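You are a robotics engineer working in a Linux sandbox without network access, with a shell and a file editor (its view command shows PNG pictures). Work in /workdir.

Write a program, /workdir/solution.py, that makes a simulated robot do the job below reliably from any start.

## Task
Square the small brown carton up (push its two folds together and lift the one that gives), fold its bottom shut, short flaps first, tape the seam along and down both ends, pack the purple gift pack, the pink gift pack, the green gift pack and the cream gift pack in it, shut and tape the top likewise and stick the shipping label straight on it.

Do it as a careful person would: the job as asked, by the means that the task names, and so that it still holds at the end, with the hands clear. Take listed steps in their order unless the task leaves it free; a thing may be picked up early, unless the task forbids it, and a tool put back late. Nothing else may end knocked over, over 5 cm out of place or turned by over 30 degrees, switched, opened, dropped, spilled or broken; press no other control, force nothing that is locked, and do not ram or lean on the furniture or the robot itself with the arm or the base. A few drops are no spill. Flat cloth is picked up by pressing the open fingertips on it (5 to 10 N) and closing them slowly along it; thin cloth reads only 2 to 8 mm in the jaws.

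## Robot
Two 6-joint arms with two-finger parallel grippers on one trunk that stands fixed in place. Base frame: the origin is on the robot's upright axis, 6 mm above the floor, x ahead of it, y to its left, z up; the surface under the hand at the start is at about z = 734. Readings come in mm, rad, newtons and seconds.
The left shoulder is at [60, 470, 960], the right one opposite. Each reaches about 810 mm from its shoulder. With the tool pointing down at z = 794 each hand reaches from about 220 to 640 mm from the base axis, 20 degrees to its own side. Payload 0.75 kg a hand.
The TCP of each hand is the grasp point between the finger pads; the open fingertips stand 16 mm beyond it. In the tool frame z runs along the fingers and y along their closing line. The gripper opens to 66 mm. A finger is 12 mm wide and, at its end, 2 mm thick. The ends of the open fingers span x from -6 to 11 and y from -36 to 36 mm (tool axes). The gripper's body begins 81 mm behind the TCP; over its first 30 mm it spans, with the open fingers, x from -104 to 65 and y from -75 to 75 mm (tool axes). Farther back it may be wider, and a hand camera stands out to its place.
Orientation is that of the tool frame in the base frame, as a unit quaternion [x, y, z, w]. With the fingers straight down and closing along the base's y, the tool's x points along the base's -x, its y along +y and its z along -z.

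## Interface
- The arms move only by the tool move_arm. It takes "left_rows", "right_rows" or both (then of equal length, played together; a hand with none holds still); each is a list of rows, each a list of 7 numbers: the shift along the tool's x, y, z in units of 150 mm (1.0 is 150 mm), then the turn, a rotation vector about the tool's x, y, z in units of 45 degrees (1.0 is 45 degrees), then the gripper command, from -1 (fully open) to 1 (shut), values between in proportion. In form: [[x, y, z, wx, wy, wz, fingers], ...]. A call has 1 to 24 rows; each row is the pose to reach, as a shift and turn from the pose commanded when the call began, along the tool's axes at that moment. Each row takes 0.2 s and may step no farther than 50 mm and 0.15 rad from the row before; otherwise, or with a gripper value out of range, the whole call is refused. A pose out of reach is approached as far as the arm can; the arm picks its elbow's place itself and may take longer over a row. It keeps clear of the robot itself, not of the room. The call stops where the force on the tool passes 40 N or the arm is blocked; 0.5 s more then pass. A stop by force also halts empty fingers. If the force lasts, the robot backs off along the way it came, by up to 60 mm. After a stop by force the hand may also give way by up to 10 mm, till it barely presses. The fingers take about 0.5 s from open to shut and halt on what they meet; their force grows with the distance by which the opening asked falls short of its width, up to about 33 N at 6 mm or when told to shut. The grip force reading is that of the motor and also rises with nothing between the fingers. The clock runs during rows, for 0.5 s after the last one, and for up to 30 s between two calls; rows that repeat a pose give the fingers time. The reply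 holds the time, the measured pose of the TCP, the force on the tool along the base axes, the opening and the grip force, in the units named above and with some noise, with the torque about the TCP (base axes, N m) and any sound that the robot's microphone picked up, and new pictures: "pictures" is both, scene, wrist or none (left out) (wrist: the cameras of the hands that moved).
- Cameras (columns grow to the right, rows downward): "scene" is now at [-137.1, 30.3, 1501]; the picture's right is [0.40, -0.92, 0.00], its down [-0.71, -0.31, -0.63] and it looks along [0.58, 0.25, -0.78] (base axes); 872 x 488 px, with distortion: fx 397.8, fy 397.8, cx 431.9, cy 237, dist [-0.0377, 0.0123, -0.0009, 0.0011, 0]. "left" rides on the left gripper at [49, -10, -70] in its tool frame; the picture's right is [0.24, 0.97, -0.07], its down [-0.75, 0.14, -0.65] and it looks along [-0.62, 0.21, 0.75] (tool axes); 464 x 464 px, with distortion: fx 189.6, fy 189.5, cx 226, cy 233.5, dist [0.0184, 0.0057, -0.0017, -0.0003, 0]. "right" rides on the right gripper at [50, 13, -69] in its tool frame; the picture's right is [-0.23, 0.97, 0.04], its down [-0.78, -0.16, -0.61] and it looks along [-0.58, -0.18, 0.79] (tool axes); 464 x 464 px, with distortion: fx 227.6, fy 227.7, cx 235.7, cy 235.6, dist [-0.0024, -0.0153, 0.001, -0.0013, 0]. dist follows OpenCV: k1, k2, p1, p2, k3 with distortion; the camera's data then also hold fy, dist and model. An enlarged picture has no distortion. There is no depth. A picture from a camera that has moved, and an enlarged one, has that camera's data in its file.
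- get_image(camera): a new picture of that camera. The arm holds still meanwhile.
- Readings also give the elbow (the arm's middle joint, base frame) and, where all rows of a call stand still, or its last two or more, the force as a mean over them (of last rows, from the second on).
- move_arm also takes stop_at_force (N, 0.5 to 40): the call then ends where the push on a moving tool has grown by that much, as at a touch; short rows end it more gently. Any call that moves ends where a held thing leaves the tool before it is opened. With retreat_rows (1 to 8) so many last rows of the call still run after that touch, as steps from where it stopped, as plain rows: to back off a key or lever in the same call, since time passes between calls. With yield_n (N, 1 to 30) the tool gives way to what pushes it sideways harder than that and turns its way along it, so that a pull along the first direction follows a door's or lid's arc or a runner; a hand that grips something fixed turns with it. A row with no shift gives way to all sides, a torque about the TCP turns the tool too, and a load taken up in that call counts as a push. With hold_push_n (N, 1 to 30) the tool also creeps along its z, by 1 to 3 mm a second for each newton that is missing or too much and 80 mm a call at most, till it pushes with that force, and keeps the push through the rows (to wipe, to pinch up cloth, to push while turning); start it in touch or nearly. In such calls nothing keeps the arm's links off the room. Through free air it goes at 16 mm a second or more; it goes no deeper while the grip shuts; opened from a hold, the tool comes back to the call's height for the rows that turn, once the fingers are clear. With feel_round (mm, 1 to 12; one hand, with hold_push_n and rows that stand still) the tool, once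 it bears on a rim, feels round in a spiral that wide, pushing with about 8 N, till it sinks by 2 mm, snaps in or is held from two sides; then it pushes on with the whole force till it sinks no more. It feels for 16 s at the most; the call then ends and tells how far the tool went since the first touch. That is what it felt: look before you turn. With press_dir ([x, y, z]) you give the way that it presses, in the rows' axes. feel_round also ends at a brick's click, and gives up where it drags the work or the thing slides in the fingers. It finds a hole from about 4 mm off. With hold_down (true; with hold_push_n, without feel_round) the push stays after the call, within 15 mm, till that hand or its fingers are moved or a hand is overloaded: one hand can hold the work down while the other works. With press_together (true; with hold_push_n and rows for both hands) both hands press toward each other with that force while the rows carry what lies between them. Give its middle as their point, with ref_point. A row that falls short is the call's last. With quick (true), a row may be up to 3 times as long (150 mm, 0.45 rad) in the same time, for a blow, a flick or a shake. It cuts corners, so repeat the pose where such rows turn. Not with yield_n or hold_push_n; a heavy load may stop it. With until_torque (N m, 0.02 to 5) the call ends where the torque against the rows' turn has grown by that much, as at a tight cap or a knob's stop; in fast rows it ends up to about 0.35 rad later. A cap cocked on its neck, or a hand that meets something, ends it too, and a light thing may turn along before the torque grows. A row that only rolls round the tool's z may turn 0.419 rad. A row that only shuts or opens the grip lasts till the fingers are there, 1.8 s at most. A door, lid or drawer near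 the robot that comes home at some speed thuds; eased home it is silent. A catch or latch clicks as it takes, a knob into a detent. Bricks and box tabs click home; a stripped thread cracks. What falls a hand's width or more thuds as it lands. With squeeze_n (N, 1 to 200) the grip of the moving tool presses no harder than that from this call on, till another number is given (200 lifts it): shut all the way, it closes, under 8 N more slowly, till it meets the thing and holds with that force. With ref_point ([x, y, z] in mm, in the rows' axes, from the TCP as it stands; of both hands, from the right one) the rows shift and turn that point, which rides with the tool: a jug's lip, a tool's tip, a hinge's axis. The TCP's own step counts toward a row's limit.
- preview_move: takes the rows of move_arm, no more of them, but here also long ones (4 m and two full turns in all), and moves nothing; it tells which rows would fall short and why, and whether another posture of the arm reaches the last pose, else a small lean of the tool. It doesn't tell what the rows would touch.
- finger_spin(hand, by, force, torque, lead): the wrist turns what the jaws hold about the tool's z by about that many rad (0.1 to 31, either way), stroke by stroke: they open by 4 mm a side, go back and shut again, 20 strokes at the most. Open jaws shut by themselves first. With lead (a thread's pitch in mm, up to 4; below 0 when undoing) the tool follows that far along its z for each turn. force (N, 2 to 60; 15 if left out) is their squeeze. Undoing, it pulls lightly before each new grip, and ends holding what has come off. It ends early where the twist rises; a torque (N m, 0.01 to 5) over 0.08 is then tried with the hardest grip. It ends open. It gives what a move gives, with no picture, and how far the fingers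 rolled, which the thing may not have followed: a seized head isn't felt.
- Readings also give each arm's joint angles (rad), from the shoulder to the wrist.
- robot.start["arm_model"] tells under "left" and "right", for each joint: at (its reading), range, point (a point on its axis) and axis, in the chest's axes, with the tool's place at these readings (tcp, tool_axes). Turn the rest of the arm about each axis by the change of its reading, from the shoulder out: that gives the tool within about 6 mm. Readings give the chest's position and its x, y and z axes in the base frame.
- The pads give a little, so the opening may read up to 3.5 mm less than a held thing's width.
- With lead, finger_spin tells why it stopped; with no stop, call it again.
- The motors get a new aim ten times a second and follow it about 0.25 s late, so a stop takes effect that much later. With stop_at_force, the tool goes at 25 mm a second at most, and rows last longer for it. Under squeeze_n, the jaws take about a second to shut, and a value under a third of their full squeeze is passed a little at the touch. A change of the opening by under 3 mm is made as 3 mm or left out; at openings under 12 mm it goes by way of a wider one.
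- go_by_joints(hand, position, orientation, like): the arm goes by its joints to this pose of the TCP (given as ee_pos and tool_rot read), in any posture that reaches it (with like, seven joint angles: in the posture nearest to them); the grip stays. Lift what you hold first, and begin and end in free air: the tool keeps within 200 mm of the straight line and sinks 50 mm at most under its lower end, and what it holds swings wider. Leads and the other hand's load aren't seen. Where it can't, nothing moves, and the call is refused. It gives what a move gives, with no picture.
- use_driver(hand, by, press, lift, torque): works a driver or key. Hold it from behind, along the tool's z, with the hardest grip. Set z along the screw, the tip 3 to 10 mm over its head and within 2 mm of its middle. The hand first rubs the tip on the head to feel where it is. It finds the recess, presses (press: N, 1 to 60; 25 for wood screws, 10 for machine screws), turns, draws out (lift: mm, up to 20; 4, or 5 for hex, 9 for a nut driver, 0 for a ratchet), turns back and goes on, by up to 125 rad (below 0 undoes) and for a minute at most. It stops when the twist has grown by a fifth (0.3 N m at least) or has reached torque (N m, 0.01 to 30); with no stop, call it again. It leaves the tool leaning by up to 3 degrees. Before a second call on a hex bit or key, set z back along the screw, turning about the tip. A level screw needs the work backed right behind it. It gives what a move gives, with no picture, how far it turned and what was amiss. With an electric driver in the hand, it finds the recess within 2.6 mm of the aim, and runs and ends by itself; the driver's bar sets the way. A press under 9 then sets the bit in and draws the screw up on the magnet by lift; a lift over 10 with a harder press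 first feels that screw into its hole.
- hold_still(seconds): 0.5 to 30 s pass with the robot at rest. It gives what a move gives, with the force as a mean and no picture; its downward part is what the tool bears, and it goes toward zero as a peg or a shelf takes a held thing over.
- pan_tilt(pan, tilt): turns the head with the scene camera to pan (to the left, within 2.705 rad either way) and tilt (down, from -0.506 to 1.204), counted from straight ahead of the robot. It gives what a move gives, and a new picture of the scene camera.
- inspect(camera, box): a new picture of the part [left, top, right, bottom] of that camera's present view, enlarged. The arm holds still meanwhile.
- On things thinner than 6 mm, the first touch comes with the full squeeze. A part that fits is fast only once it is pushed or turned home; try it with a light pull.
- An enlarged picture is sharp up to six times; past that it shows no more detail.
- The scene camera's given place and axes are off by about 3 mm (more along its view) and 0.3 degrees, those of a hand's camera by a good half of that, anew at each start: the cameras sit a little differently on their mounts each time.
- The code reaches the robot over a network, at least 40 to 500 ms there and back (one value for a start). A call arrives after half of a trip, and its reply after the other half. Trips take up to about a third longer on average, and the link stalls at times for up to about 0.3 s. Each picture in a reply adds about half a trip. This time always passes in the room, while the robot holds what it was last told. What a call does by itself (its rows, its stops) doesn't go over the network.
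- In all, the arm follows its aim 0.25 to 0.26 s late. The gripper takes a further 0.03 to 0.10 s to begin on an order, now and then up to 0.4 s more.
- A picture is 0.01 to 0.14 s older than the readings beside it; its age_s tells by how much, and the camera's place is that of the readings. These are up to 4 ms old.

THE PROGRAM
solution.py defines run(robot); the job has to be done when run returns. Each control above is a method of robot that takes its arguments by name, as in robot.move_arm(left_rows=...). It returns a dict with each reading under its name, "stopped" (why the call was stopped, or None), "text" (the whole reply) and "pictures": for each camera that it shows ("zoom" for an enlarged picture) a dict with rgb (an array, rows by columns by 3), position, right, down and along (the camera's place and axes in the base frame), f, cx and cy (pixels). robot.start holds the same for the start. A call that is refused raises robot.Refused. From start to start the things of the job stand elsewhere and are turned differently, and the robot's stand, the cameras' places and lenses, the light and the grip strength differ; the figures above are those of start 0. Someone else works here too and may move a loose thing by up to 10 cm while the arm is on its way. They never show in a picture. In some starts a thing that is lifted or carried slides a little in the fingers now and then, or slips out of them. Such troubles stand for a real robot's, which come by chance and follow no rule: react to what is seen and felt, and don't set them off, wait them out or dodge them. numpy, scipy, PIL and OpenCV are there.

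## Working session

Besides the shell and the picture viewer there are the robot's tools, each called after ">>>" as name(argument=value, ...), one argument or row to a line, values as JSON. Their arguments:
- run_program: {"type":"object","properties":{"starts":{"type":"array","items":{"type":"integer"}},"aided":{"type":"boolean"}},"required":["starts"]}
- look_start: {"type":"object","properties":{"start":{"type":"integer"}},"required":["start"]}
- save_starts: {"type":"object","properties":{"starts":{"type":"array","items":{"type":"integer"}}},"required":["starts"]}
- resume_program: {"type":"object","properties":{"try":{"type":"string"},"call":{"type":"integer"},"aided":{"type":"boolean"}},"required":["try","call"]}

Start 0 reads:
time_s: 0.0
left_ee_pos: [316.9, 454.8, 1060.3]
left_tool_rot: [0.001, 1.0, -0.001, -0.004]
left_force: [-0.4, 0.1, -0.6]
left_wrist_torque: [-0.03, 0.02, 0.0]
left_width: 66.1
left_finger_force: 0.1
left_joint angles: [0.058, -0.33, 0.0, 1.909, 0.002, 1.571, 0.056]
left_elbow: [19.0, 472.1, 1263.1]
right_ee_pos: [289.1, 3.5, 941.5]
right_tool_rot: [-0.001, 1.0, -0.008, -0.004]
right_force: [0.8, -0.3, 0.2]
right_wrist_torque: [-0.02, 0.02, -0.02]
right_width: 66.1
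right_finger_force: 0.1
right_joint angles: [1.119, 0.656, 0.0, 0.981, 0.002, 1.522, 1.117]
right_elbow: [160.0, -263.2, 1160.8]
chest position: [-0.0, 0.0, 960.1]
chest axes: [[1.0, 0.0001, 0.0], [-0.0001, 1.0, 0.0], [0.0, 0.0, 1.0]]
head pan, tilt: [0.408, 0.888]
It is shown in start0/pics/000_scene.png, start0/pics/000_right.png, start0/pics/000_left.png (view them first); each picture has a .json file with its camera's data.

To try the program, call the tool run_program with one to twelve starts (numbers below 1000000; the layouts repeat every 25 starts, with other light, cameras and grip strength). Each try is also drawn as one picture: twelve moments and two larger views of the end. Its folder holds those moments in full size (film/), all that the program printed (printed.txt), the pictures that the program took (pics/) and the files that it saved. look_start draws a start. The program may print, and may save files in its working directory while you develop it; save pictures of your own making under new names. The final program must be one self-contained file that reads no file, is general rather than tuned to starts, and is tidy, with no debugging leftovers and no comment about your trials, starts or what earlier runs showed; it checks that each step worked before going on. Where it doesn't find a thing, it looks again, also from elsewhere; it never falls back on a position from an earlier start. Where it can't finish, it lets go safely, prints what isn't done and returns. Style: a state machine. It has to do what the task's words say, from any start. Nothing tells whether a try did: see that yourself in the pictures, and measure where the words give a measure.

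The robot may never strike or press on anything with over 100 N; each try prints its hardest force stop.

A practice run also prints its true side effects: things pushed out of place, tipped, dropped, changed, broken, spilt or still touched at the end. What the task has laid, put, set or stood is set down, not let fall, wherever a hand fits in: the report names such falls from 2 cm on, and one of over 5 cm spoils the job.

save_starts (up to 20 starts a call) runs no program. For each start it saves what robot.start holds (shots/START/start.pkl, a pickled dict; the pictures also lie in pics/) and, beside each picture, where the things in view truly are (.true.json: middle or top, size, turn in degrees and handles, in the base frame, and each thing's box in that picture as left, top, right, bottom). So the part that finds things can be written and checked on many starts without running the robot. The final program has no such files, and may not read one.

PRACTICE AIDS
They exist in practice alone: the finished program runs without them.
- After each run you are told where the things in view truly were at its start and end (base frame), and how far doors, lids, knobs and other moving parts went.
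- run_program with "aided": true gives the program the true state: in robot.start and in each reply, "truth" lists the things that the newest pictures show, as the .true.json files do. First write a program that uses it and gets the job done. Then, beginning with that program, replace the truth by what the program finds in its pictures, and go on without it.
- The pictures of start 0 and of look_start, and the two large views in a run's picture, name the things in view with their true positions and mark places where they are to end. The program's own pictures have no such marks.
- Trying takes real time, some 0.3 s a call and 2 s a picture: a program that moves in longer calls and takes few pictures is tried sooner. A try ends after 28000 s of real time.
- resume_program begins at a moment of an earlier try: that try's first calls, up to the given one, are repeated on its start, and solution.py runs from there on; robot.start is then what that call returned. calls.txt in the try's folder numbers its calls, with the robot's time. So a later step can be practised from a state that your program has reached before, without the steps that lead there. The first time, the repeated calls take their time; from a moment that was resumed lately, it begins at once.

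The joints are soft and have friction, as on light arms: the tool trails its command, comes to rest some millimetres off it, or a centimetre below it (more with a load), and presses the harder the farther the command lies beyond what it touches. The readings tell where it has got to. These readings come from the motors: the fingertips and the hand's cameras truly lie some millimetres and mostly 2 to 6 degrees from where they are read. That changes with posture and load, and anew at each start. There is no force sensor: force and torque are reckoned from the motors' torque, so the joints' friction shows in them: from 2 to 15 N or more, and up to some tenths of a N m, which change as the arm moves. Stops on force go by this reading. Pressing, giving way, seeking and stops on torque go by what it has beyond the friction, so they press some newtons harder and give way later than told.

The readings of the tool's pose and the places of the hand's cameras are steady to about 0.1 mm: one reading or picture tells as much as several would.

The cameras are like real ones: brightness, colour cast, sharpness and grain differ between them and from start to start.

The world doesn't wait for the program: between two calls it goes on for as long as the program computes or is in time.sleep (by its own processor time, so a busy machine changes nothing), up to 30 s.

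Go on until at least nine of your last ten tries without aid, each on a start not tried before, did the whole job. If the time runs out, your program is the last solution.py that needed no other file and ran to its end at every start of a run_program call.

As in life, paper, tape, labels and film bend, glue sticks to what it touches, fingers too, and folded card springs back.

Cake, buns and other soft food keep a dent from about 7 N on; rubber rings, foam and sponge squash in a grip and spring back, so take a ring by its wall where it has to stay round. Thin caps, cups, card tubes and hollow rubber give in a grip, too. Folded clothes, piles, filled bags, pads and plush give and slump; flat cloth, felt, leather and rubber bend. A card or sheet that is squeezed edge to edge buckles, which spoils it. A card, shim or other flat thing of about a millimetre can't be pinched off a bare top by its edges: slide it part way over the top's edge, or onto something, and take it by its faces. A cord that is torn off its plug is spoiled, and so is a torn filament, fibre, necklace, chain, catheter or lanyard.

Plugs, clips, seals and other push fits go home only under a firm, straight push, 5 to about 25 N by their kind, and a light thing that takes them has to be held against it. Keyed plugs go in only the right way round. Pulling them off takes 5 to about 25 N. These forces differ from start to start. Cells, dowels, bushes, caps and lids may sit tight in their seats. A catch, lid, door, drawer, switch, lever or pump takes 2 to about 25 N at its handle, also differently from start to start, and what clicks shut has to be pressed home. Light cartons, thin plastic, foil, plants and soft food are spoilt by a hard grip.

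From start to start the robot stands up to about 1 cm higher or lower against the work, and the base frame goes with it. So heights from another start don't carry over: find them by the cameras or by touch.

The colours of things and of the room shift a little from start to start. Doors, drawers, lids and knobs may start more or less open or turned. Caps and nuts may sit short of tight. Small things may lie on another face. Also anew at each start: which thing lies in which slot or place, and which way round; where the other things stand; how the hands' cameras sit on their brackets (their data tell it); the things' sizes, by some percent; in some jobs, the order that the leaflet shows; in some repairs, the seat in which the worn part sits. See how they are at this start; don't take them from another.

```bash
cd /workdir; ls -laR . | head -50; for f in start0/pics/*.json; do echo $f; cat $f; echo; done; nproc; free -g; python3 -V
```

```text
.:
total 16
drwxr-xr-x  4 agent agent 4096 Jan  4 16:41 .
drwxr-xr-x 22 root  root  4096 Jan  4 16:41 ..
drwxr-xr-x  2 agent agent 4096 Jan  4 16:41 pics
drwxr-xr-x  3 agent agent 4096 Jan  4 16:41 start0

./pics:
total 8
drwxr-xr-x 2 agent agent 4096 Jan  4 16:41 .
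drwxr-xr-x 4 agent agent 4096 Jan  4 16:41 ..

./start0:
total 12
drwxr-xr-x 3 agent agent 4096 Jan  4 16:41 .
drwxr-xr-x 4 agent agent 4096 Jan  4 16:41 ..
drwxr-xr-x 2 agent agent 4096 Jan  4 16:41 pics

./start0/pics:
total 1152
drwxr-xr-x 2 agent agent   4096 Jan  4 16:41 .
drwxr-xr-x 3 agent agent   4096 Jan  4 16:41 ..
-rw-r--r-- 1 agent agent    275 Jan  1  1970 000_left.json
-rw-r--r-- 1 agent agent 292920 Jan  1  1970 000_left.png
-rw-r--r-- 1 agent agent    276 Jan  1  1970 000_right.json
-rw-r--r-- 1 agent agent 334766 Jan  1  1970 000_right.png
-rw-r--r-- 1 agent agent    273 Jan  1  1970 000_scene.json
-rw-r--r-- 1 agent agent 525337 Jan  1  1970 000_scene.png
start0/pics/000_left.json
{"position": [266.1, 446.2, 1131.4], "right": [-0.2352, 0.9694, 0.0701], "down": [0.7507, 0.1354, 0.6467], "along": [0.6174, 0.2048, -0.7595], "f": 189.6, "cx": 226.0, "cy": 233.5, "fy": 189.5, "dist": [0.0184, 0.0057, -0.0017, -0.0003, 0], "model": "radial", "age_s": 0.023}
start0/pics/000_right.json
{"position": [239.7, 17.0, 1010.6], "right": [0.2325, 0.9706, -0.0615], "down": [0.7825, -0.1492, 0.6045], "along": [0.5775, -0.1886, -0.7942], "f": 227.6, "cx": 235.7, "cy": 235.6, "fy": 227.7, "dist": [-0.0024, -0.0153, 0.001, -0.0013, 0], "model": "radial", "age_s": 0.042}
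start0/pics/000_scene.json
{"position": [-137.1, 30.3, 1501.0], "right": [0.3978, -0.9175, 0.0], "down": [-0.712, -0.3087, -0.6307], "along": [0.5786, 0.2509, -0.776], "f": 397.8, "cx": 431.9, "cy": 237.0, "fy": 397.8, "dist": [-0.0377, 0.0123, -0.0009, 0.0011, 0], "model": "radial", "age_s": 0.024}
2
               total        used        free      shared  buff/cache   available
Mem:               3           0           3           0           0           3
Swap:              0           0           0
Python 3.13.15
```

View /workdir/start0/pics/000_scene.png

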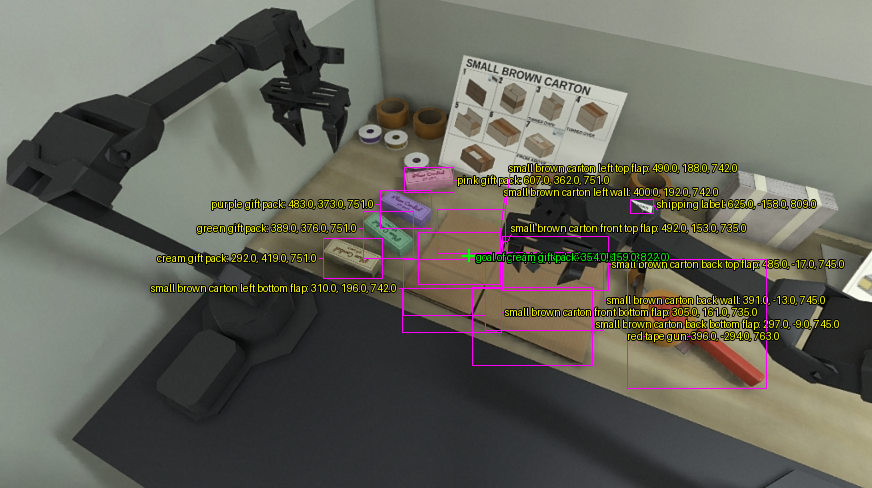

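View /workdir/start0/pics/000_right.png

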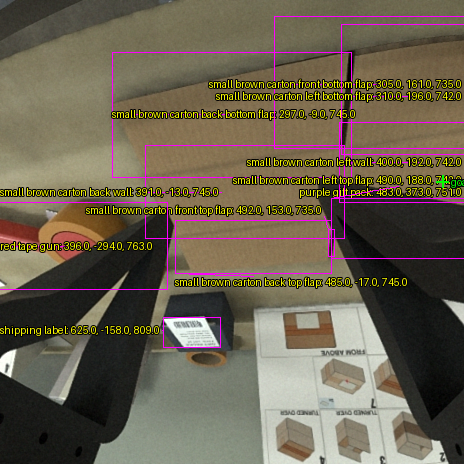

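View /workdir/start0/pics/000_left.png

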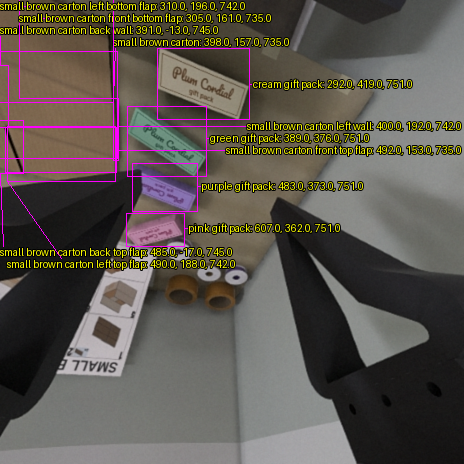

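>>> save_starts(
  starts=[0,1,2,3,4,5,6,7,8,9,10,11],
)

```text
shots/0: start.pkl, pics/000_scene.true.json, pics/000_right.true.json, pics/000_left.true.json
shots/1: start.pkl, pics/000_scene.true.json, pics/000_right.true.json, pics/000_left.true.json
shots/2: start.pkl, pics/000_scene.true.json, pics/000_right.true.json, pics/000_left.true.json
shots/3: start.pkl, pics/000_scene.true.json, pics/000_right.true.json, pics/000_left.true.json
shots/4: start.pkl, pics/000_scene.true.json, pics/000_right.true.json, pics/000_left.true.json
shots/5: start.pkl, pics/000_scene.true.json, pics/000_right.true.json, pics/000_left.true.json
shots/6: start.pkl, pics/000_scene.true.json, pics/000_right.true.json, pics/000_left.true.json
shots/7: start.pkl, pics/000_scene.true.json, pics/000_right.true.json, pics/000_left.true.json
shots/8: start.pkl, pics/000_scene.true.json, pics/000_right.true.json, pics/000_left.true.json
shots/9: start.pkl, pics/000_scene.true.json, pics/000_right.true.json, pics/000_left.true.json
shots/10: start.pkl, pics/000_scene.true.json, pics/000_right.true.json, pics/000_left.true.json
shots/11: start.pkl, pics/000_scene.true.json, pics/000_right.true.json, pics/000_left.true.json
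```

```bash
cd /workdir; ls -R shots/0; cat shots/0/pics/000_scene.true.json; echo; python3 -c "
import pickle
d=pickle.load(open('shots/0/start.pkl','rb'))
for k,v in d.items():
    if k=='pictures':
        for c,p in v.items(): print(c,{a:(b if a!='rgb' else b.shape) for a,b in p.items()})
    else: print(k,repr(v))
"; pip list 2>/dev/null
```

```text
shots/0:
pics
start.pkl

shots/0/pics:
000_left.json
000_left.png
000_left.true.json
000_right.json
000_right.png
000_right.true.json
000_scene.json
000_scene.png
000_scene.true.json
{"time_s": 0.0, "things": [{"name": "small brown carton", "centre": [398.0, 157.0, 735.0], "size": [240.0, 101.0, 4.0], "yaw": -92.0, "tilt": 0, "foot_top_z": [734.0, 737.0]}, {"name": "purple gift pack", "centre": [483.0, 373.0, 751.0], "size": [130.0, 45.0, 34.0], "yaw": -100.0, "tilt": 0, "foot_top_z": [734.0, 768.0], "box": [380, 190, 431, 228]}, {"name": "small brown carton inside", "top": [354.0, 159.0, 822.0], "size": [228.0, 158.0], "yaw": -92.0}, {"name": "pink gift pack", "centre": [607.0, 362.0, 751.0], "size": [130.0, 45.0, 34.0], "yaw": -56.0, "tilt": 0, "foot_top_z": [734.0, 768.0], "box": [404, 167, 453, 192]}, {"name": "green gift pack", "centre": [389.0, 376.0, 751.0], "size": [130.0, 45.0, 34.0], "yaw": 70.0, "tilt": 0, "foot_top_z": [734.0, 768.0], "box": [363, 211, 413, 258]}, {"name": "cream gift pack", "centre": [292.0, 419.0, 751.0], "size": [130.0, 45.0, 34.0], "yaw": 89.0, "tilt": 0, "foot_top_z": [734.0, 768.0], "box": [323, 238, 382, 278]}, {"name": "shipping label", "centre": [625.0, -158.0, 809.0], "size": [76.0, 114.0, 0.0], "yaw": -92.0, "tilt": 0, "foot_top_z": [808.0, 810.0], "box": [630, 199, 653, 213]}, {"name": "small brown carton back bottom flap", "centre": [297.0, -9.0, 745.0], "handles": [[261.0, -47.0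, 745.0]], "moves": "turns", "axis": [-0.04, -1.0, 0.0], "pivot": [341.0, -11.0, 745.0], "now": 0.0, "shut_open": [90.0, 0.0], "box": [472, 287, 592, 365]}, {"name": "small brown carton back wall", "centre": [391.0, -13.0, 745.0], "moves": "turns", "axis": [-1.0, 0.04, 0.0], "pivot": [386.0, -133.0, 743.0], "now": 178.0, "shut_open": [90.0, 0.0], "box": [485, 252, 603, 330]}, {"name": "small brown carton front bottom flap", "centre": [305.0, 161.0, 735.0], "handles": [[272.0, 201.0, 735.0]], "moves": "turns", "axis": [0.04, 1.0, 0.0], "pivot": [348.0, 159.0, 735.0], "now": 0.0, "shut_open": [90.0, 0.0], "box": [402, 288, 501, 332]}, {"name": "small brown carton left bottom flap", "centre": [310.0, 196.0, 742.0], "handles": [[274.0, 170.0, 743.0]], "moves": "turns", "axis": [-0.04, -1.0, 0.03], "pivot": [353.0, 194.0, 742.0], "now": 0.0, "shut_open": [90.0, 0.0], "box": [403, 259, 485, 315]}, {"name": "small brown carton back top flap", "centre": [485.0, -17.0, 745.0], "handles": [[520.0, -19.0, 745.0]], "moves": "turns", "axis": [0.04, 1.0, 0.0], "pivot": [442.0, -15.0, 745.0], "now": 0.0, "shut_open": [90.0, 0.0], "box": [502, 236, 608, 290]}, {"name": "small brown carton left wall", "centre": [400.0, 192.0, 742.0], "moves": "turns", "axis": [-1.0, 0.04, 0.0], "pivot": [396.0, 107.0, 744.0], "now": 2.0, "shut_open": [90.0, 0.0], "box": [418, 232, 500, 284]}, {"name": "small brown carton front top flap", "centre": [492.0, 153.0, 735.0], "handles": [[527.0, 151.0, 735.0]], "moves": "turns", "axis": [-0.04, -1.0, 0.0], "pivot": [449.0, 154.0, 735.0], "now": 0.0, "shut_open": [90.0, 0.0], "box": [500, 241, 507, 253]}, {"name": "small brown carton left top flap", "centre": [490.0, 188.0, 742.0], "handles": [[524.0, 186.0, 742.0]], "moves": "turns", "axis": [0.04, 1.0, -0.03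], "pivot": [447.0, 190.0, 742.0], "now": 0.0, "shut_open": [90.0, 0.0], "box": [437, 209, 505, 253]}, {"name": "red tape gun", "centre": [396.0, -294.0, 763.0], "size": [307.0, 125.0, 58.0], "yaw": 60.0, "tilt": 0, "foot_top_z": [734.0, 792.0], "handles": [[365.0, -384.0, 763.0]], "box": [627, 259, 766, 388]}]}
stopped None
text 'time_s: 0.0\nleft_ee_pos: [316.9, 454.8, 1060.3]\nleft_tool_rot: [0.001, 1.0, -0.001, -0.004]\nleft_force: [-0.4, 0.1, -0.6]\nleft_wrist_torque: [-0.03, 0.02, 0.0]\nleft_width: 66.1\nleft_finger_force: 0.1\nleft_joint angles: [0.058, -0.33, 0.0, 1.909, 0.002, 1.571, 0.056]\nleft_elbow: [19.0, 472.1, 1263.1]\nright_ee_pos: [289.1, 3.5, 941.5]\nright_tool_rot: [-0.001, 1.0, -0.008, -0.004]\nright_force: [0.8, -0.3, 0.2]\nright_wrist_torque: [-0.02, 0.02, -0.02]\nright_width: 66.1\nright_finger_force: 0.1\nright_joint angles: [1.119, 0.656, 0.0, 0.981, 0.002, 1.522, 1.117]\nright_elbow: [160.0, -263.2, 1160.8]\nchest position: [-0.0, 0.0, 960.1]\nchest axes: [[1.0, 0.0001, 0.0], [-0.0001, 1.0, 0.0], [0.0, 0.0, 1.0]]\nhead pan, tilt: [0.408, 0.888]'
time_s 0.0
left_ee_pos [316.9, 454.8, 1060.3]
left_tool_rot [0.001, 1.0, -0.001, -0.004]
left_force [-0.4, 0.1, -0.6]
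left_wrist_torque [-0.03, 0.02, 0.0]
left_width 66.1
left_finger_force 0.1
left_joint angles [0.058, -0.33, 0.0, 1.909, 0.002, 1.571, 0.056]
left_elbow [19.0, 472.1, 1263.1]
right_ee_pos [289.1, 3.5, 941.5]
right_tool_rot [-0.001, 1.0, -0.008, -0.004]
right_force [0.8, -0.3, 0.2]
right_wrist_torque [-0.02, 0.02, -0.02]
right_width 66.1
right_finger_force 0.1
right_joint angles [1.119, 0.656, 0.0, 0.981, 0.002, 1.522, 1.117]
right_elbow [160.0, -263.2, 1160.8]
chest position [-0.0, 0.0, 960.1]
chest axes [[1.0, 0.0001, 0.0], [-0.0001, 1.0, 0.0], [0.0, 0.0, 1.0]]
head pan, tilt [0.408, 0.888]
scene {'position': array([-137.1,   30.3, 1501. ]), 'right': array([ 0.3978, -0.9175,  0.    ]), 'down': array([-0.712 , -0.3087, -0.6307]), 'along': array([ 0.5786,  0.2509, -0.776 ]), 'f': 397.8, 'cx': 431.9, 'cy': 237.0, 'fy': 397.8, 'dist': array([-0.0377,  0.0123, -0.0009,  0.0011,  0.    ]), 'model': 'radial', 'age_s': 0.024, 'rgb': (488, 872, 3)}
right {'position': array([ 239.7,   17. , 1010.6]), 'right': array([ 0.2325,  0.9706, -0.0615]), 'down': array([ 0.7825, -0.1492,  0.6045]), 'along': array([ 0.5775, -0.1886, -0.7942]), 'f': 227.6, 'cx': 235.7, 'cy': 235.6, 'fy': 227.7, 'dist': array([-0.0024, -0.0153,  0.001 , -0.0013,  0.    ]), 'model': 'radial', 'age_s': 0.042, 'rgb': (464, 464, 3)}
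left {'position': array([ 266.1,  446.2, 1131.4]), 'right': array([-0.2352,  0.9694,  0.0701]), 'down': array([0.7507, 0.1354, 0.6467]), 'along': array([ 0.6174,  0.2048, -0.7595]), 'f': 189.6, 'cx': 226.0, 'cy': 233.5, 'fy': 189.5, 'dist': array([ 0.0184,  0.0057, -0.0017, -0.0003,  0.    ]), 'model': 'radial', 'age_s': 0.023, 'rgb': (464, 464, 3)}
arm_model {'left': {'at': [0.0576, -0.32934, 0.0, 1.91009, 0.00157, 1.5708, 0.05585], 'range': [[-3.05433, 3.05433], [-1.81514, 1.22173], [0.0, 0.0], [0.03491, 3.10669], [-3.05433, 3.05433], [-1.8326, 2.19911], [-3.05433, 3.05433]], 'point': [[60.0, 470.0, -48.0], [60.0, 470.0, 0.0], [60.0, 470.0, 0.0], [19.4, 472.3, 303.1], [219.1, 460.8, 301.1], [318.9, 455.1, 300.1], [317.9, 455.0, 195.4]], 'axis': [[0.0, 0.0, -1.0], [0.0576, 0.9983, 0.0], [0.0, 0.0, 0.0], [0.0576, 0.9983, 0.0], [-0.9983, 0.0576, 0.01], [0.0576, 0.9983, -0.0015], [0.01, 0.001, 1.0]], 'slides': [False, False, False, False, False, False, False], 'tcp': [317.0, 454.9, 100.4], 'tool_axes': [[-1.0, 0.0011, 0.0092], [0.001, 1.0, -0.001], [-0.0092, -0.001, -1.0]]}, 'right': {'at': [1.11945, 0.65642, 0.0, 0.98122, 0.00122, 1.52158, 1.11701], 'range': [[-3.05433, 3.05433], [-1.81514, 1.22173], [0.0, 0.0], [0.03491, 3.10669], [-3.05433, 3.05433], [-1.8326, 2.19911], [-3.05433, 3.05433]], 'point': [[60.0, -470.0, -48.1], [60.0, -470.0, 0.0], [60.0, -470.0, 0.0], [160.4, -262.8, 201.3], [247.4, -83.2, 187.9], [291.0, 6.6, 181.3], [290.0, 5.0, 76.5]], 'axis': [[0.0, 0.0, 1.0], [-0.8999, 0.4361, 0.0], [0.0, 0.0, 0.0], [-0.8999, 0.4361, 0.0], [0.4351, 0.8979, -0.0668], [-0.8999, 0.4362, 0.0012], [-0.0088, -0.0154, -0.9998]], 'slides': [False, False, False, False, False, False, False], 'tcp': [289.3, 3.5, -18.4], 'tool_axes': [[-1.0, -0.0016, 0.008], [-0.0017, 0.9999, -0.0154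], [-0.008, -0.0154, -0.9999]]}}
```

View /workdir/shots/0/pics/000_scene.png

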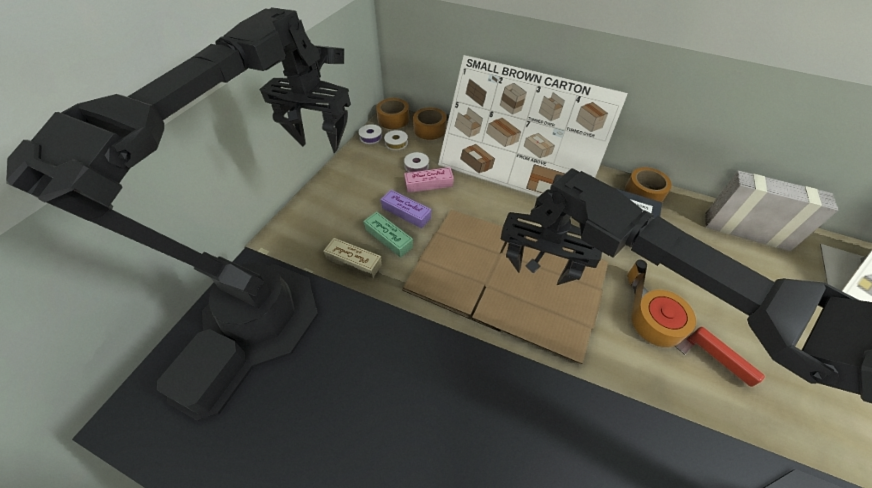

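```bash
cd /workdir; mkdir -p v tools; cat > tools/mont.py <<'E'
import sys
from PIL import Image
def mont(files,out,cols=2,scale=1.0):
    ims=[Image.open(f).convert('RGB') for f in files]
    ims=[i.resize((int(i.width*scale),int(i.height*scale)),Image.LANCZOS) for i in ims]
    w=max(i.width for i in ims);h=max(i.height for i in ims)
    rows=(len(ims)+cols-1)//cols
    M=Image.new('RGB',(w*cols,h*rows))
    from PIL import ImageDraw
    for k,i in enumerate(ims):
        d=ImageDraw.Draw(i); d.text((3,3),'/'.join(files[k].split('/')[-3:]).replace('/pics',''),fill=(255,255,0))
        M.paste(i,((k%cols)*w,(k//cols)*h))
    M.save(out)
if __name__=='__main__':
    mont(sys.argv[4:],sys.argv[1],int(sys.argv[2]),float(sys.argv[3]))
E
python3 tools/mont.py v/a.png 2 1 shots/{1,2,3,4,5,6}/pics/000_scene.png
python3 - <<'E'
import json,pickle
for s in range(12):
    T={}
    for c in ['scene','left','right']:
        for t in json.load(open(f'shots/{s}/pics/000_{c}.true.json'))['things']: T[t['name']]=t
    d=pickle.load(open(f'shots/{s}/start.pkl','rb'))
    print(s,d['left_ee_pos'],d['right_ee_pos'],d['head pan, tilt'],d['chest position'])
    for n,t in T.items():
        if 'flap' in n: continue
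        print('   ',n,{k:v for k,v in t.items() if k not in('name','box','tilt','moves','shut_open')})
E
```

```text
0 [316.9, 454.8, 1060.3] [289.1, 3.5, 941.5] [0.408, 0.888] [-0.0, 0.0, 960.1]
    small brown carton {'centre': [398.0, 157.0, 735.0], 'size': [240.0, 101.0, 4.0], 'yaw': -92.0, 'foot_top_z': [734.0, 737.0]}
    purple gift pack {'centre': [483.0, 373.0, 751.0], 'size': [130.0, 45.0, 34.0], 'yaw': -100.0, 'foot_top_z': [734.0, 768.0]}
    small brown carton inside {'top': [354.0, 159.0, 822.0], 'size': [228.0, 158.0], 'yaw': -92.0}
    pink gift pack {'centre': [607.0, 362.0, 751.0], 'size': [130.0, 45.0, 34.0], 'yaw': -56.0, 'foot_top_z': [734.0, 768.0]}
    green gift pack {'centre': [389.0, 376.0, 751.0], 'size': [130.0, 45.0, 34.0], 'yaw': 70.0, 'foot_top_z': [734.0, 768.0]}
    cream gift pack {'centre': [292.0, 419.0, 751.0], 'size': [130.0, 45.0, 34.0], 'yaw': 89.0, 'foot_top_z': [734.0, 768.0]}
    shipping label {'centre': [625.0, -158.0, 809.0], 'size': [76.0, 114.0, 0.0], 'yaw': -92.0, 'foot_top_z': [808.0, 810.0]}
    small brown carton back wall {'centre': [391.0, -13.0, 745.0], 'axis': [-1.0, 0.04, 0.0], 'pivot': [386.0, -133.0, 743.0], 'now': 178.0}
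    small brown carton left wall {'centre': [400.0, 192.0, 742.0], 'axis': [-1.0, 0.04, 0.0], 'pivot': [396.0, 107.0, 744.0], 'now': 2.0}
    red tape gun {'centre': [396.0, -294.0, 763.0], 'size': [307.0, 125.0, 58.0], 'yaw': 60.0, 'foot_top_z': [734.0, 792.0], 'handles': [[365.0, -384.0, 763.0]]}
1 [381.7, 365.9, 990.0] [349.8, -52.9, 966.4] [0.089, 1.016] [0.0, -0.1, 960.0]
    small brown carton {'centre': [378.0, 60.0, 737.0], 'size': [240.0, 101.0, 4.0], 'yaw': -99.0, 'foot_top_z': [736.0, 739.0]}
    purple gift pack {'centre': [364.0, 347.0, 752.0], 'size': [143.0, 49.0, 32.0], 'yaw': -127.0, 'foot_top_z': [736.0, 768.0]}
    small brown carton inside {'top': [334.0, 67.0, 824.0], 'size': [228.0, 158.0], 'yaw': -99.0}
    pink gift pack {'centre': [479.0, 327.0, 752.0], 'size': [143.0, 49.0, 32.0], 'yaw': -82.0, 'foot_top_z': [736.0, 768.0]}
    green gift pack {'centre': [597.0, 325.0, 752.0], 'size': [143.0, 49.0, 32.0], 'yaw': -115.0, 'foot_top_z': [736.0, 768.0]}
    cream gift pack {'centre': [710.0, 328.0, 752.0], 'size': [143.0, 49.0, 32.0], 'yaw': -96.0, 'foot_top_z': [736.0, 768.0]}
    shipping label {'centre': [672.0, -265.0, 811.0], 'size': [76.0, 114.0, 0.0], 'yaw': -93.0, 'foot_top_z': [810.0, 811.0]}
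    small brown carton back wall {'centre': [352.0, -108.0, 747.0], 'axis': [-0.99, 0.15, 0.0], 'pivot': [334.0, -227.0, 745.0], 'now': 178.0}
    small brown carton left wall {'centre': [383.0, 95.0, 744.0], 'axis': [-0.99, 0.15, 0.0], 'pivot': [370.0, 11.0, 745.0], 'now': 2.0}
    red tape gun {'centre': [443.0, -438.0, 765.0], 'size': [307.0, 125.0, 58.0], 'yaw': 4.0, 'foot_top_z': [736.0, 794.0], 'handles': [[351.0, -461.0, 765.0]]}
2 [330.7, 395.8, 984.6] [284.1, 53.0, 939.0] [0.576, 0.747] [-0.2, 0.0, 960.0]
    small brown carton {'centre': [434.0, 166.0, 733.0], 'size': [240.0, 101.0, 4.0], 'yaw': -103.0, 'foot_top_z': [731.0, 734.0]}
    purple gift pack {'centre': [564.0, 496.0, 749.0], 'size': [134.0, 46.0, 35.0], 'yaw': -74.0, 'foot_top_z': [731.0, 766.0]}
    small brown carton inside {'top': [391.0, 176.0, 819.0], 'size': [228.0, 158.0], 'yaw': -103.0}
    pink gift pack {'centre': [241.0, 331.0, 749.0], 'size': [134.0, 46.0, 35.0], 'yaw': 102.0, 'foot_top_z': [731.0, 766.0]}
    green gift pack {'centre': [319.0, 455.0, 749.0], 'size': [134.0, 46.0, 35.0], 'yaw': 98.0, 'foot_top_z': [731.0, 766.0]}
    cream gift pack {'centre': [480.0, 399.0, 749.0], 'size': [134.0, 46.0, 35.0], 'yaw': 46.0, 'foot_top_z': [731.0, 766.0]}
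    shipping label {'centre': [634.0, -121.0, 806.0], 'size': [76.0, 114.0, 0.0], 'yaw': -81.0, 'foot_top_z': [805.0, 807.0]}
    small brown carton back wall {'centre': [397.0, 0.0, 743.0], 'axis': [-0.98, 0.22, 0.0], 'pivot': [371.0, -117.0, 741.0], 'now': 178.0}
    small brown carton left wall {'centre': [442.0, 200.0, 740.0], 'axis': [-0.98, 0.22, 0.0], 'pivot': [423.0, 117.0, 741.0], 'now': 2.0}
    red tape gun {'centre': [402.0, -305.0, 760.0], 'size': [307.0, 125.0, 58.0], 'yaw': 57.0, 'foot_top_z': [731.0, 789.0], 'handles': [[365.0, -393.0, 760.0]]}
3 [415.1, 299.4, 987.6] [352.4, -27.8, 984.3] [0.045, 0.895] [0.2, 0.1, 959.9]
    small brown carton {'centre': [440.0, 53.0, 743.0], 'size': [240.0, 101.0, 4.0], 'yaw': -102.0, 'foot_top_z': [741.0, 745.0]}
    purple gift pack {'centre': [334.0, 389.0, 758.0], 'size': [137.0, 47.0, 33.0], 'yaw': -87.0, 'foot_top_z': [741.0, 774.0]}
    small brown carton inside {'top': [396.0, 62.0, 830.0], 'size': [228.0, 158.0], 'yaw': -102.0}
    pink gift pack {'centre': [662.0, 220.0, 758.0], 'size': [137.0, 47.0, 33.0], 'yaw': -79.0, 'foot_top_z': [741.0, 774.0]}
    green gift pack {'centre': [549.0, 341.0, 758.0], 'size': [137.0, 47.0, 33.0], 'yaw': -75.0, 'foot_top_z': [741.0, 774.0]}
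    cream gift pack {'centre': [423.0, 346.0, 758.0], 'size': [137.0, 47.0, 33.0], 'yaw': -83.0, 'foot_top_z': [741.0, 774.0]}
    shipping label {'centre': [712.0, -182.0, 817.0], 'size': [76.0, 114.0, 0.0], 'yaw': -95.0, 'foot_top_z': [816.0, 817.0]}
    small brown carton back wall {'centre': [405.0, -113.0, 753.0], 'axis': [-0.98, 0.2, 0.0], 'pivot': [381.0, -231.0, 751.0], 'now': 178.0}
    small brown carton left wall {'centre': [447.0, 88.0, 750.0], 'axis': [-0.98, 0.2, 0.0], 'pivot': [430.0, 4.0, 751.0], 'now': 2.0}
    red tape gun {'centre': [481.0, -341.0, 770.0], 'size': [307.0, 125.0, 58.0], 'yaw': 18.0, 'foot_top_z': [741.0, 799.0], 'handles': [[398.0, -387.0, 770.0]]}
4 [406.1, 321.7, 1067.2] [289.5, -13.3, 1036.5] [0.155, 1.011] [-0.2, 0.1, 960.3]
    small brown carton {'centre': [349.0, 58.0, 746.0], 'size': [240.0, 101.0, 4.0], 'yaw': -74.0, 'foot_top_z': [744.0, 748.0]}
    purple gift pack {'centre': [294.0, 342.0, 760.0], 'size': [134.0, 46.0, 33.0], 'yaw': -81.0, 'foot_top_z': [744.0, 777.0]}
    small brown carton inside {'top': [306.0, 46.0, 833.0], 'size': [228.0, 158.0], 'yaw': -74.0}
    pink gift pack {'centre': [384.0, 307.0, 760.0], 'size': [134.0, 46.0, 33.0], 'yaw': -93.0, 'foot_top_z': [744.0, 777.0]}
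    green gift pack {'centre': [513.0, 172.0, 760.0], 'size': [134.0, 46.0, 33.0], 'yaw': -79.0, 'foot_top_z': [744.0, 777.0]}
    cream gift pack {'centre': [592.0, 333.0, 760.0], 'size': [134.0, 46.0, 33.0], 'yaw': -57.0, 'foot_top_z': [744.0, 777.0]}
    shipping label {'centre': [596.0, -272.0, 819.0], 'size': [76.0, 114.0, 0.0], 'yaw': -73.0, 'foot_top_z': [819.0, 820.0]}
    small brown carton left wall {'centre': [339.0, 92.0, 753.0], 'axis': [-0.96, -0.28, 0.0], 'pivot': [363.0, 10.0, 754.0], 'now': 2.0}
    small brown carton back wall {'centre': [396.0, -105.0, 756.0], 'axis': [-0.96, -0.28, 0.0], 'pivot': [429.0, -220.0, 754.0], 'now': 178.0}
    red tape gun {'centre': [354.0, -353.0, 773.0], 'size': [307.0, 125.0, 58.0], 'yaw': 61.0, 'foot_top_z': [744.0, 802.0], 'handles': [[323.0, -443.0, 773.0]]}
5 [333.6, 320.8, 1052.1] [353.6, -10.4, 975.6] [0.035, 0.791] [-0.1, 0.1, 960.1]
    small brown carton {'centre': [456.0, 94.0, 746.0], 'size': [240.0, 101.0, 4.0], 'yaw': -96.0, 'foot_top_z': [745.0, 748.0]}
    purple gift pack {'centre': [474.0, 351.0, 762.0], 'size': [146.0, 50.0, 35.0], 'yaw': 89.0, 'foot_top_z': [745.0, 780.0]}
    small brown carton inside {'top': [412.0, 99.0, 833.0], 'size': [228.0, 158.0], 'yaw': -96.0}
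    pink gift pack {'centre': [366.0, 351.0, 762.0], 'size': [146.0, 50.0, 35.0], 'yaw': 92.0, 'foot_top_z': [745.0, 780.0]}
    green gift pack {'centre': [558.0, 314.0, 762.0], 'size': [146.0, 50.0, 35.0], 'yaw': -84.0, 'foot_top_z': [745.0, 780.0]}
    cream gift pack {'centre': [667.0, 352.0, 762.0], 'size': [146.0, 50.0, 35.0], 'yaw': -129.0, 'foot_top_z': [745.0, 780.0]}
    shipping label {'centre': [675.0, -242.0, 820.0], 'size': [76.0, 114.0, 0.0], 'yaw': -112.0, 'foot_top_z': [819.0, 821.0]}
    small brown carton back wall {'centre': [437.0, -75.0, 756.0], 'axis': [-0.99, 0.11, 0.0], 'pivot': [424.0, -194.0, 754.0], 'now': 178.0}
    small brown carton left wall {'centre': [460.0, 128.0, 753.0], 'axis': [-0.99, 0.11, 0.0], 'pivot': [451.0, 44.0, 755.0], 'now': 2.0}
6 [373.1, 331.2, 1032.8] [353.4, -18.2, 956.9] [0.073, 0.918] [-0.0, -0.2, 960.2]
    small brown carton {'centre': [354.0, 74.0, 749.0], 'size': [240.0, 101.0, 4.0], 'yaw': -92.0, 'foot_top_z': [747.0, 751.0]}
    purple gift pack {'centre': [530.0, 365.0, 766.0], 'size': [137.0, 47.0, 38.0], 'yaw': -71.0, 'foot_top_z': [747.0, 785.0]}
    small brown carton inside {'top': [309.0, 76.0, 836.0], 'size': [228.0, 158.0], 'yaw': -92.0}
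    pink gift pack {'centre': [256.0, 331.0, 766.0], 'size': [137.0, 47.0, 38.0], 'yaw': -67.0, 'foot_top_z': [747.0, 785.0]}
    green gift pack {'centre': [412.0, 406.0, 766.0], 'size': [137.0, 47.0, 38.0], 'yaw': 58.0, 'foot_top_z': [747.0, 785.0]}
    cream gift pack {'centre': [561.0, 96.0, 766.0], 'size': [137.0, 47.0, 38.0], 'yaw': -92.0, 'foot_top_z': [747.0, 785.0]}
    shipping label {'centre': [582.0, -240.0, 822.0], 'size': [76.0, 114.0, 0.0], 'yaw': -92.0, 'foot_top_z': [822.0, 823.0]}
    small brown carton back wall {'centre': [347.0, -95.0, 759.0], 'axis': [-1.0, 0.04, 0.0], 'pivot': [343.0, -215.0, 757.0], 'now': 178.0}
    small brown carton left wall {'centre': [355.0, 109.0, 756.0], 'axis': [-1.0, 0.04, 0.0], 'pivot': [352.0, 25.0, 757.0], 'now': 2.0}
    label feeder {'centre': [608.0, -241.0, 785.0], 'size': [120.0, 118.0, 75.0], 'yaw': -92.0, 'foot_top_z': [747.0, 822.0]}
7 [367.6, 418.6, 981.7] [285.3, 49.5, 949.4] [0.335, 0.993] [-0.1, -0.0, 960.0]
    small brown carton {'centre': [364.0, 170.0, 742.0], 'size': [240.0, 101.0, 4.0], 'yaw': -86.0, 'foot_top_z': [740.0, 744.0]}
    purple gift pack {'centre': [247.0, 386.0, 759.0], 'size': [143.0, 49.0, 36.0], 'yaw': -74.0, 'foot_top_z': [740.0, 777.0]}
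    small brown carton inside {'top': [319.0, 167.0, 829.0], 'size': [228.0, 158.0], 'yaw': -86.0}
    pink gift pack {'centre': [539.0, 482.0, 759.0], 'size': [143.0, 49.0, 36.0], 'yaw': 85.0, 'foot_top_z': [740.0, 777.0]}
    green gift pack {'centre': [560.0, 296.0, 759.0], 'size': [143.0, 49.0, 36.0], 'yaw': -101.0, 'foot_top_z': [740.0, 777.0]}
    cream gift pack {'centre': [409.0, 393.0, 759.0], 'size': [143.0, 49.0, 36.0], 'yaw': -30.0, 'foot_top_z': [740.0, 777.0]}
    shipping label {'centre': [624.0, -118.0, 816.0], 'size': [76.0, 114.0, 0.0], 'yaw': -86.0, 'foot_top_z': [815.0, 816.0]}
    small brown carton back wall {'centre': [375.0, 0.0, 752.0], 'axis': [-1.0, -0.07, 0.0], 'pivot': [384.0, -120.0, 750.0], 'now': 178.0}
    small brown carton left wall {'centre': [361.0, 205.0, 749.0], 'axis': [-1.0, -0.07, 0.0], 'pivot': [367.0, 120.0, 750.0], 'now': 2.0}
    pink ribbon reel {'centre': [642.0, 483.0, 751.0], 'size': [68.0, 65.0, 22.0], 'yaw': -82.0, 'foot_top_z': [740.0, 762.0]}
8 [320.5, 360.2, 1002.0] [291.0, -10.3, 1072.0] [0.323, 0.935] [0.2, -0.0, 960.0]
    small brown carton {'centre': [396.0, 60.0, 732.0], 'size': [240.0, 101.0, 4.0], 'yaw': -76.0, 'foot_top_z': [730.0, 734.0]}
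    purple gift pack {'centre': [262.0, 321.0, 748.0], 'size': [133.0, 45.0, 35.0], 'yaw': -103.0, 'foot_top_z': [730.0, 765.0]}
    small brown carton inside {'top': [353.0, 49.0, 819.0], 'size': [228.0, 158.0], 'yaw': -76.0}
    pink gift pack {'centre': [352.0, 308.0, 748.0], 'size': [133.0, 45.0, 35.0], 'yaw': -78.0, 'foot_top_z': [730.0, 765.0]}
    green gift pack {'centre': [598.0, 334.0, 748.0], 'size': [133.0, 45.0, 35.0], 'yaw': -50.0, 'foot_top_z': [730.0, 765.0]}
    cream gift pack {'centre': [468.0, 358.0, 748.0], 'size': [133.0, 45.0, 35.0], 'yaw': -102.0, 'foot_top_z': [730.0, 765.0]}
    shipping label {'centre': [670.0, -206.0, 806.0], 'size': [76.0, 114.0, 0.0], 'yaw': -91.0, 'foot_top_z': [805.0, 806.0]}
    small brown carton left wall {'centre': [388.0, 94.0, 739.0], 'axis': [-0.97, -0.24, 0.0], 'pivot': [408.0, 12.0, 740.0], 'now': 2.0}
    small brown carton back wall {'centre': [437.0, -105.0, 742.0], 'axis': [-0.97, -0.24, 0.0], 'pivot': [465.0, -222.0, 740.0], 'now': 178.0}
    pink ribbon reel {'centre': [660.0, 396.0, 742.0], 'size': [69.0, 66.0, 23.0], 'yaw': -86.0, 'foot_top_z': [730.0, 754.0]}
9 [320.3, 338.2, 1012.2] [285.7, 46.2, 958.8] [0.183, 0.871] [-0.1, -0.1, 959.9]
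    small brown carton {'centre': [338.0, 129.0, 751.0], 'size': [240.0, 101.0, 4.0], 'yaw': -91.0, 'foot_top_z': [750.0, 753.0]}
    purple gift pack {'centre': [581.0, 419.0, 769.0], 'size': [144.0, 50.0, 38.0], 'yaw': -73.0, 'foot_top_z': [750.0, 787.0]}
    small brown carton inside {'top': [294.0, 130.0, 838.0], 'size': [228.0, 158.0], 'yaw': -91.0}
    pink gift pack {'centre': [378.0, 424.0, 769.0], 'size': [144.0, 50.0, 38.0], 'yaw': -78.0, 'foot_top_z': [750.0, 787.0]}
    green gift pack {'centre': [467.0, 422.0, 769.0], 'size': [144.0, 50.0, 38.0], 'yaw': -95.0, 'foot_top_z': [750.0, 787.0]}
    cream gift pack {'centre': [271.0, 407.0, 769.0], 'size': [144.0, 50.0, 38.0], 'yaw': 70.0, 'foot_top_z': [750.0, 787.0]}
    shipping label {'centre': [648.0, -127.0, 825.0], 'size': [76.0, 114.0, 0.0], 'yaw': -83.0, 'foot_top_z': [824.0, 826.0]}
    small brown carton back wall {'centre': [335.0, -41.0, 761.0], 'axis': [-1.0, 0.02, 0.0], 'pivot': [332.0, -161.0, 759.0], 'now': 178.0}
    small brown carton left wall {'centre': [339.0, 164.0, 758.0], 'axis': [-1.0, 0.02, 0.0], 'pivot': [337.0, 79.0, 760.0], 'now': 2.0}
    pink ribbon reel {'centre': [669.0, 466.0, 761.0], 'size': [74.0, 71.0, 22.0], 'yaw': -130.0, 'foot_top_z': [750.0, 772.0]}
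10 [380.7, 432.9, 1066.3] [350.3, -51.3, 984.5] [0.199, 0.791] [-0.1, 0.1, 960.1]
    small brown carton {'centre': [459.0, 102.0, 746.0], 'size': [240.0, 101.0, 4.0], 'yaw': -90.0, 'foot_top_z': [744.0, 748.0]}
    purple gift pack {'centre': [666.0, 204.0, 762.0], 'size': [135.0, 46.0, 35.0], 'yaw': -91.0, 'foot_top_z': [744.0, 780.0]}
    small brown carton inside {'top': [415.0, 101.0, 833.0], 'size': [228.0, 158.0], 'yaw': -90.0}
    pink gift pack {'centre': [570.0, 388.0, 762.0], 'size': [135.0, 46.0, 35.0], 'yaw': -126.0, 'foot_top_z': [744.0, 780.0]}
    green gift pack {'centre': [426.0, 408.0, 762.0], 'size': [135.0, 46.0, 35.0], 'yaw': -95.0, 'foot_top_z': [744.0, 780.0]}
    cream gift pack {'centre': [287.0, 374.0, 762.0], 'size': [135.0, 46.0, 35.0], 'yaw': -97.0, 'foot_top_z': [744.0, 780.0]}
    shipping label {'centre': [648.0, -204.0, 819.0], 'size': [76.0, 114.0, 0.0], 'yaw': -91.0, 'foot_top_z': [819.0, 820.0]}
    small brown carton back wall {'centre': [461.0, -68.0, 756.0], 'axis': [-1.0, -0.01, 0.0], 'pivot': [462.0, -188.0, 754.0], 'now': 178.0}
    red tape gun {'centre': [430.0, -260.0, 773.0], 'size': [307.0, 125.0, 58.0], 'yaw': -1.0, 'foot_top_z': [744.0, 802.0], 'handles': [[336.0, -275.0, 773.0]]}
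    small brown carton left wall {'centre': [459.0, 137.0, 753.0], 'axis': [-1.0, -0.01, 0.0], 'pivot': [460.0, 52.0, 754.0], 'now': 2.0}
11 [322.3, 457.3, 1024.0] [353.4, 9.1, 953.5] [0.038, 1.014] [0.1, 0.1, 959.8]
    small brown carton {'centre': [387.0, 170.0, 746.0], 'size': [240.0, 101.0, 4.0], 'yaw': -61.0, 'foot_top_z': [745.0, 748.0]}
    purple gift pack {'centre': [467.0, 467.0, 763.0], 'size': [137.0, 47.0, 37.0], 'yaw': 86.0, 'foot_top_z': [745.0, 781.0]}
    small brown carton inside {'top': [347.0, 149.0, 833.0], 'size': [228.0, 158.0], 'yaw': -61.0}
    pink gift pack {'centre': [399.0, 444.0, 763.0], 'size': [137.0, 47.0, 37.0], 'yaw': -90.0, 'foot_top_z': [745.0, 781.0]}
    green gift pack {'centre': [555.0, 512.0, 763.0], 'size': [137.0, 47.0, 37.0], 'yaw': -95.0, 'foot_top_z': [745.0, 781.0]}
    cream gift pack {'centre': [280.0, 416.0, 763.0], 'size': [137.0, 47.0, 37.0], 'yaw': -89.0, 'foot_top_z': [745.0, 781.0]}
    shipping label {'centre': [622.0, -161.0, 820.0], 'size': [76.0, 114.0, 0.0], 'yaw': -95.0, 'foot_top_z': [819.0, 821.0]}
    small brown carton back wall {'centre': [468.0, 21.0, 756.0], 'axis': [-0.88, -0.48, 0.0], 'pivot': [526.0, -84.0, 754.0], 'now': 178.0}
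    small brown carton left wall {'centre': [370.0, 201.0, 753.0], 'axis': [-0.88, -0.48, 0.0], 'pivot': [411.0, 126.0, 755.0], 'now': 2.0}
    red tape gun {'centre': [392.0, -271.0, 774.0], 'size': [307.0, 125.0, 58.0], 'yaw': -13.0, 'foot_top_z': [745.0, 803.0], 'handles': [[297.0, -266.0, 774.0]]}
```

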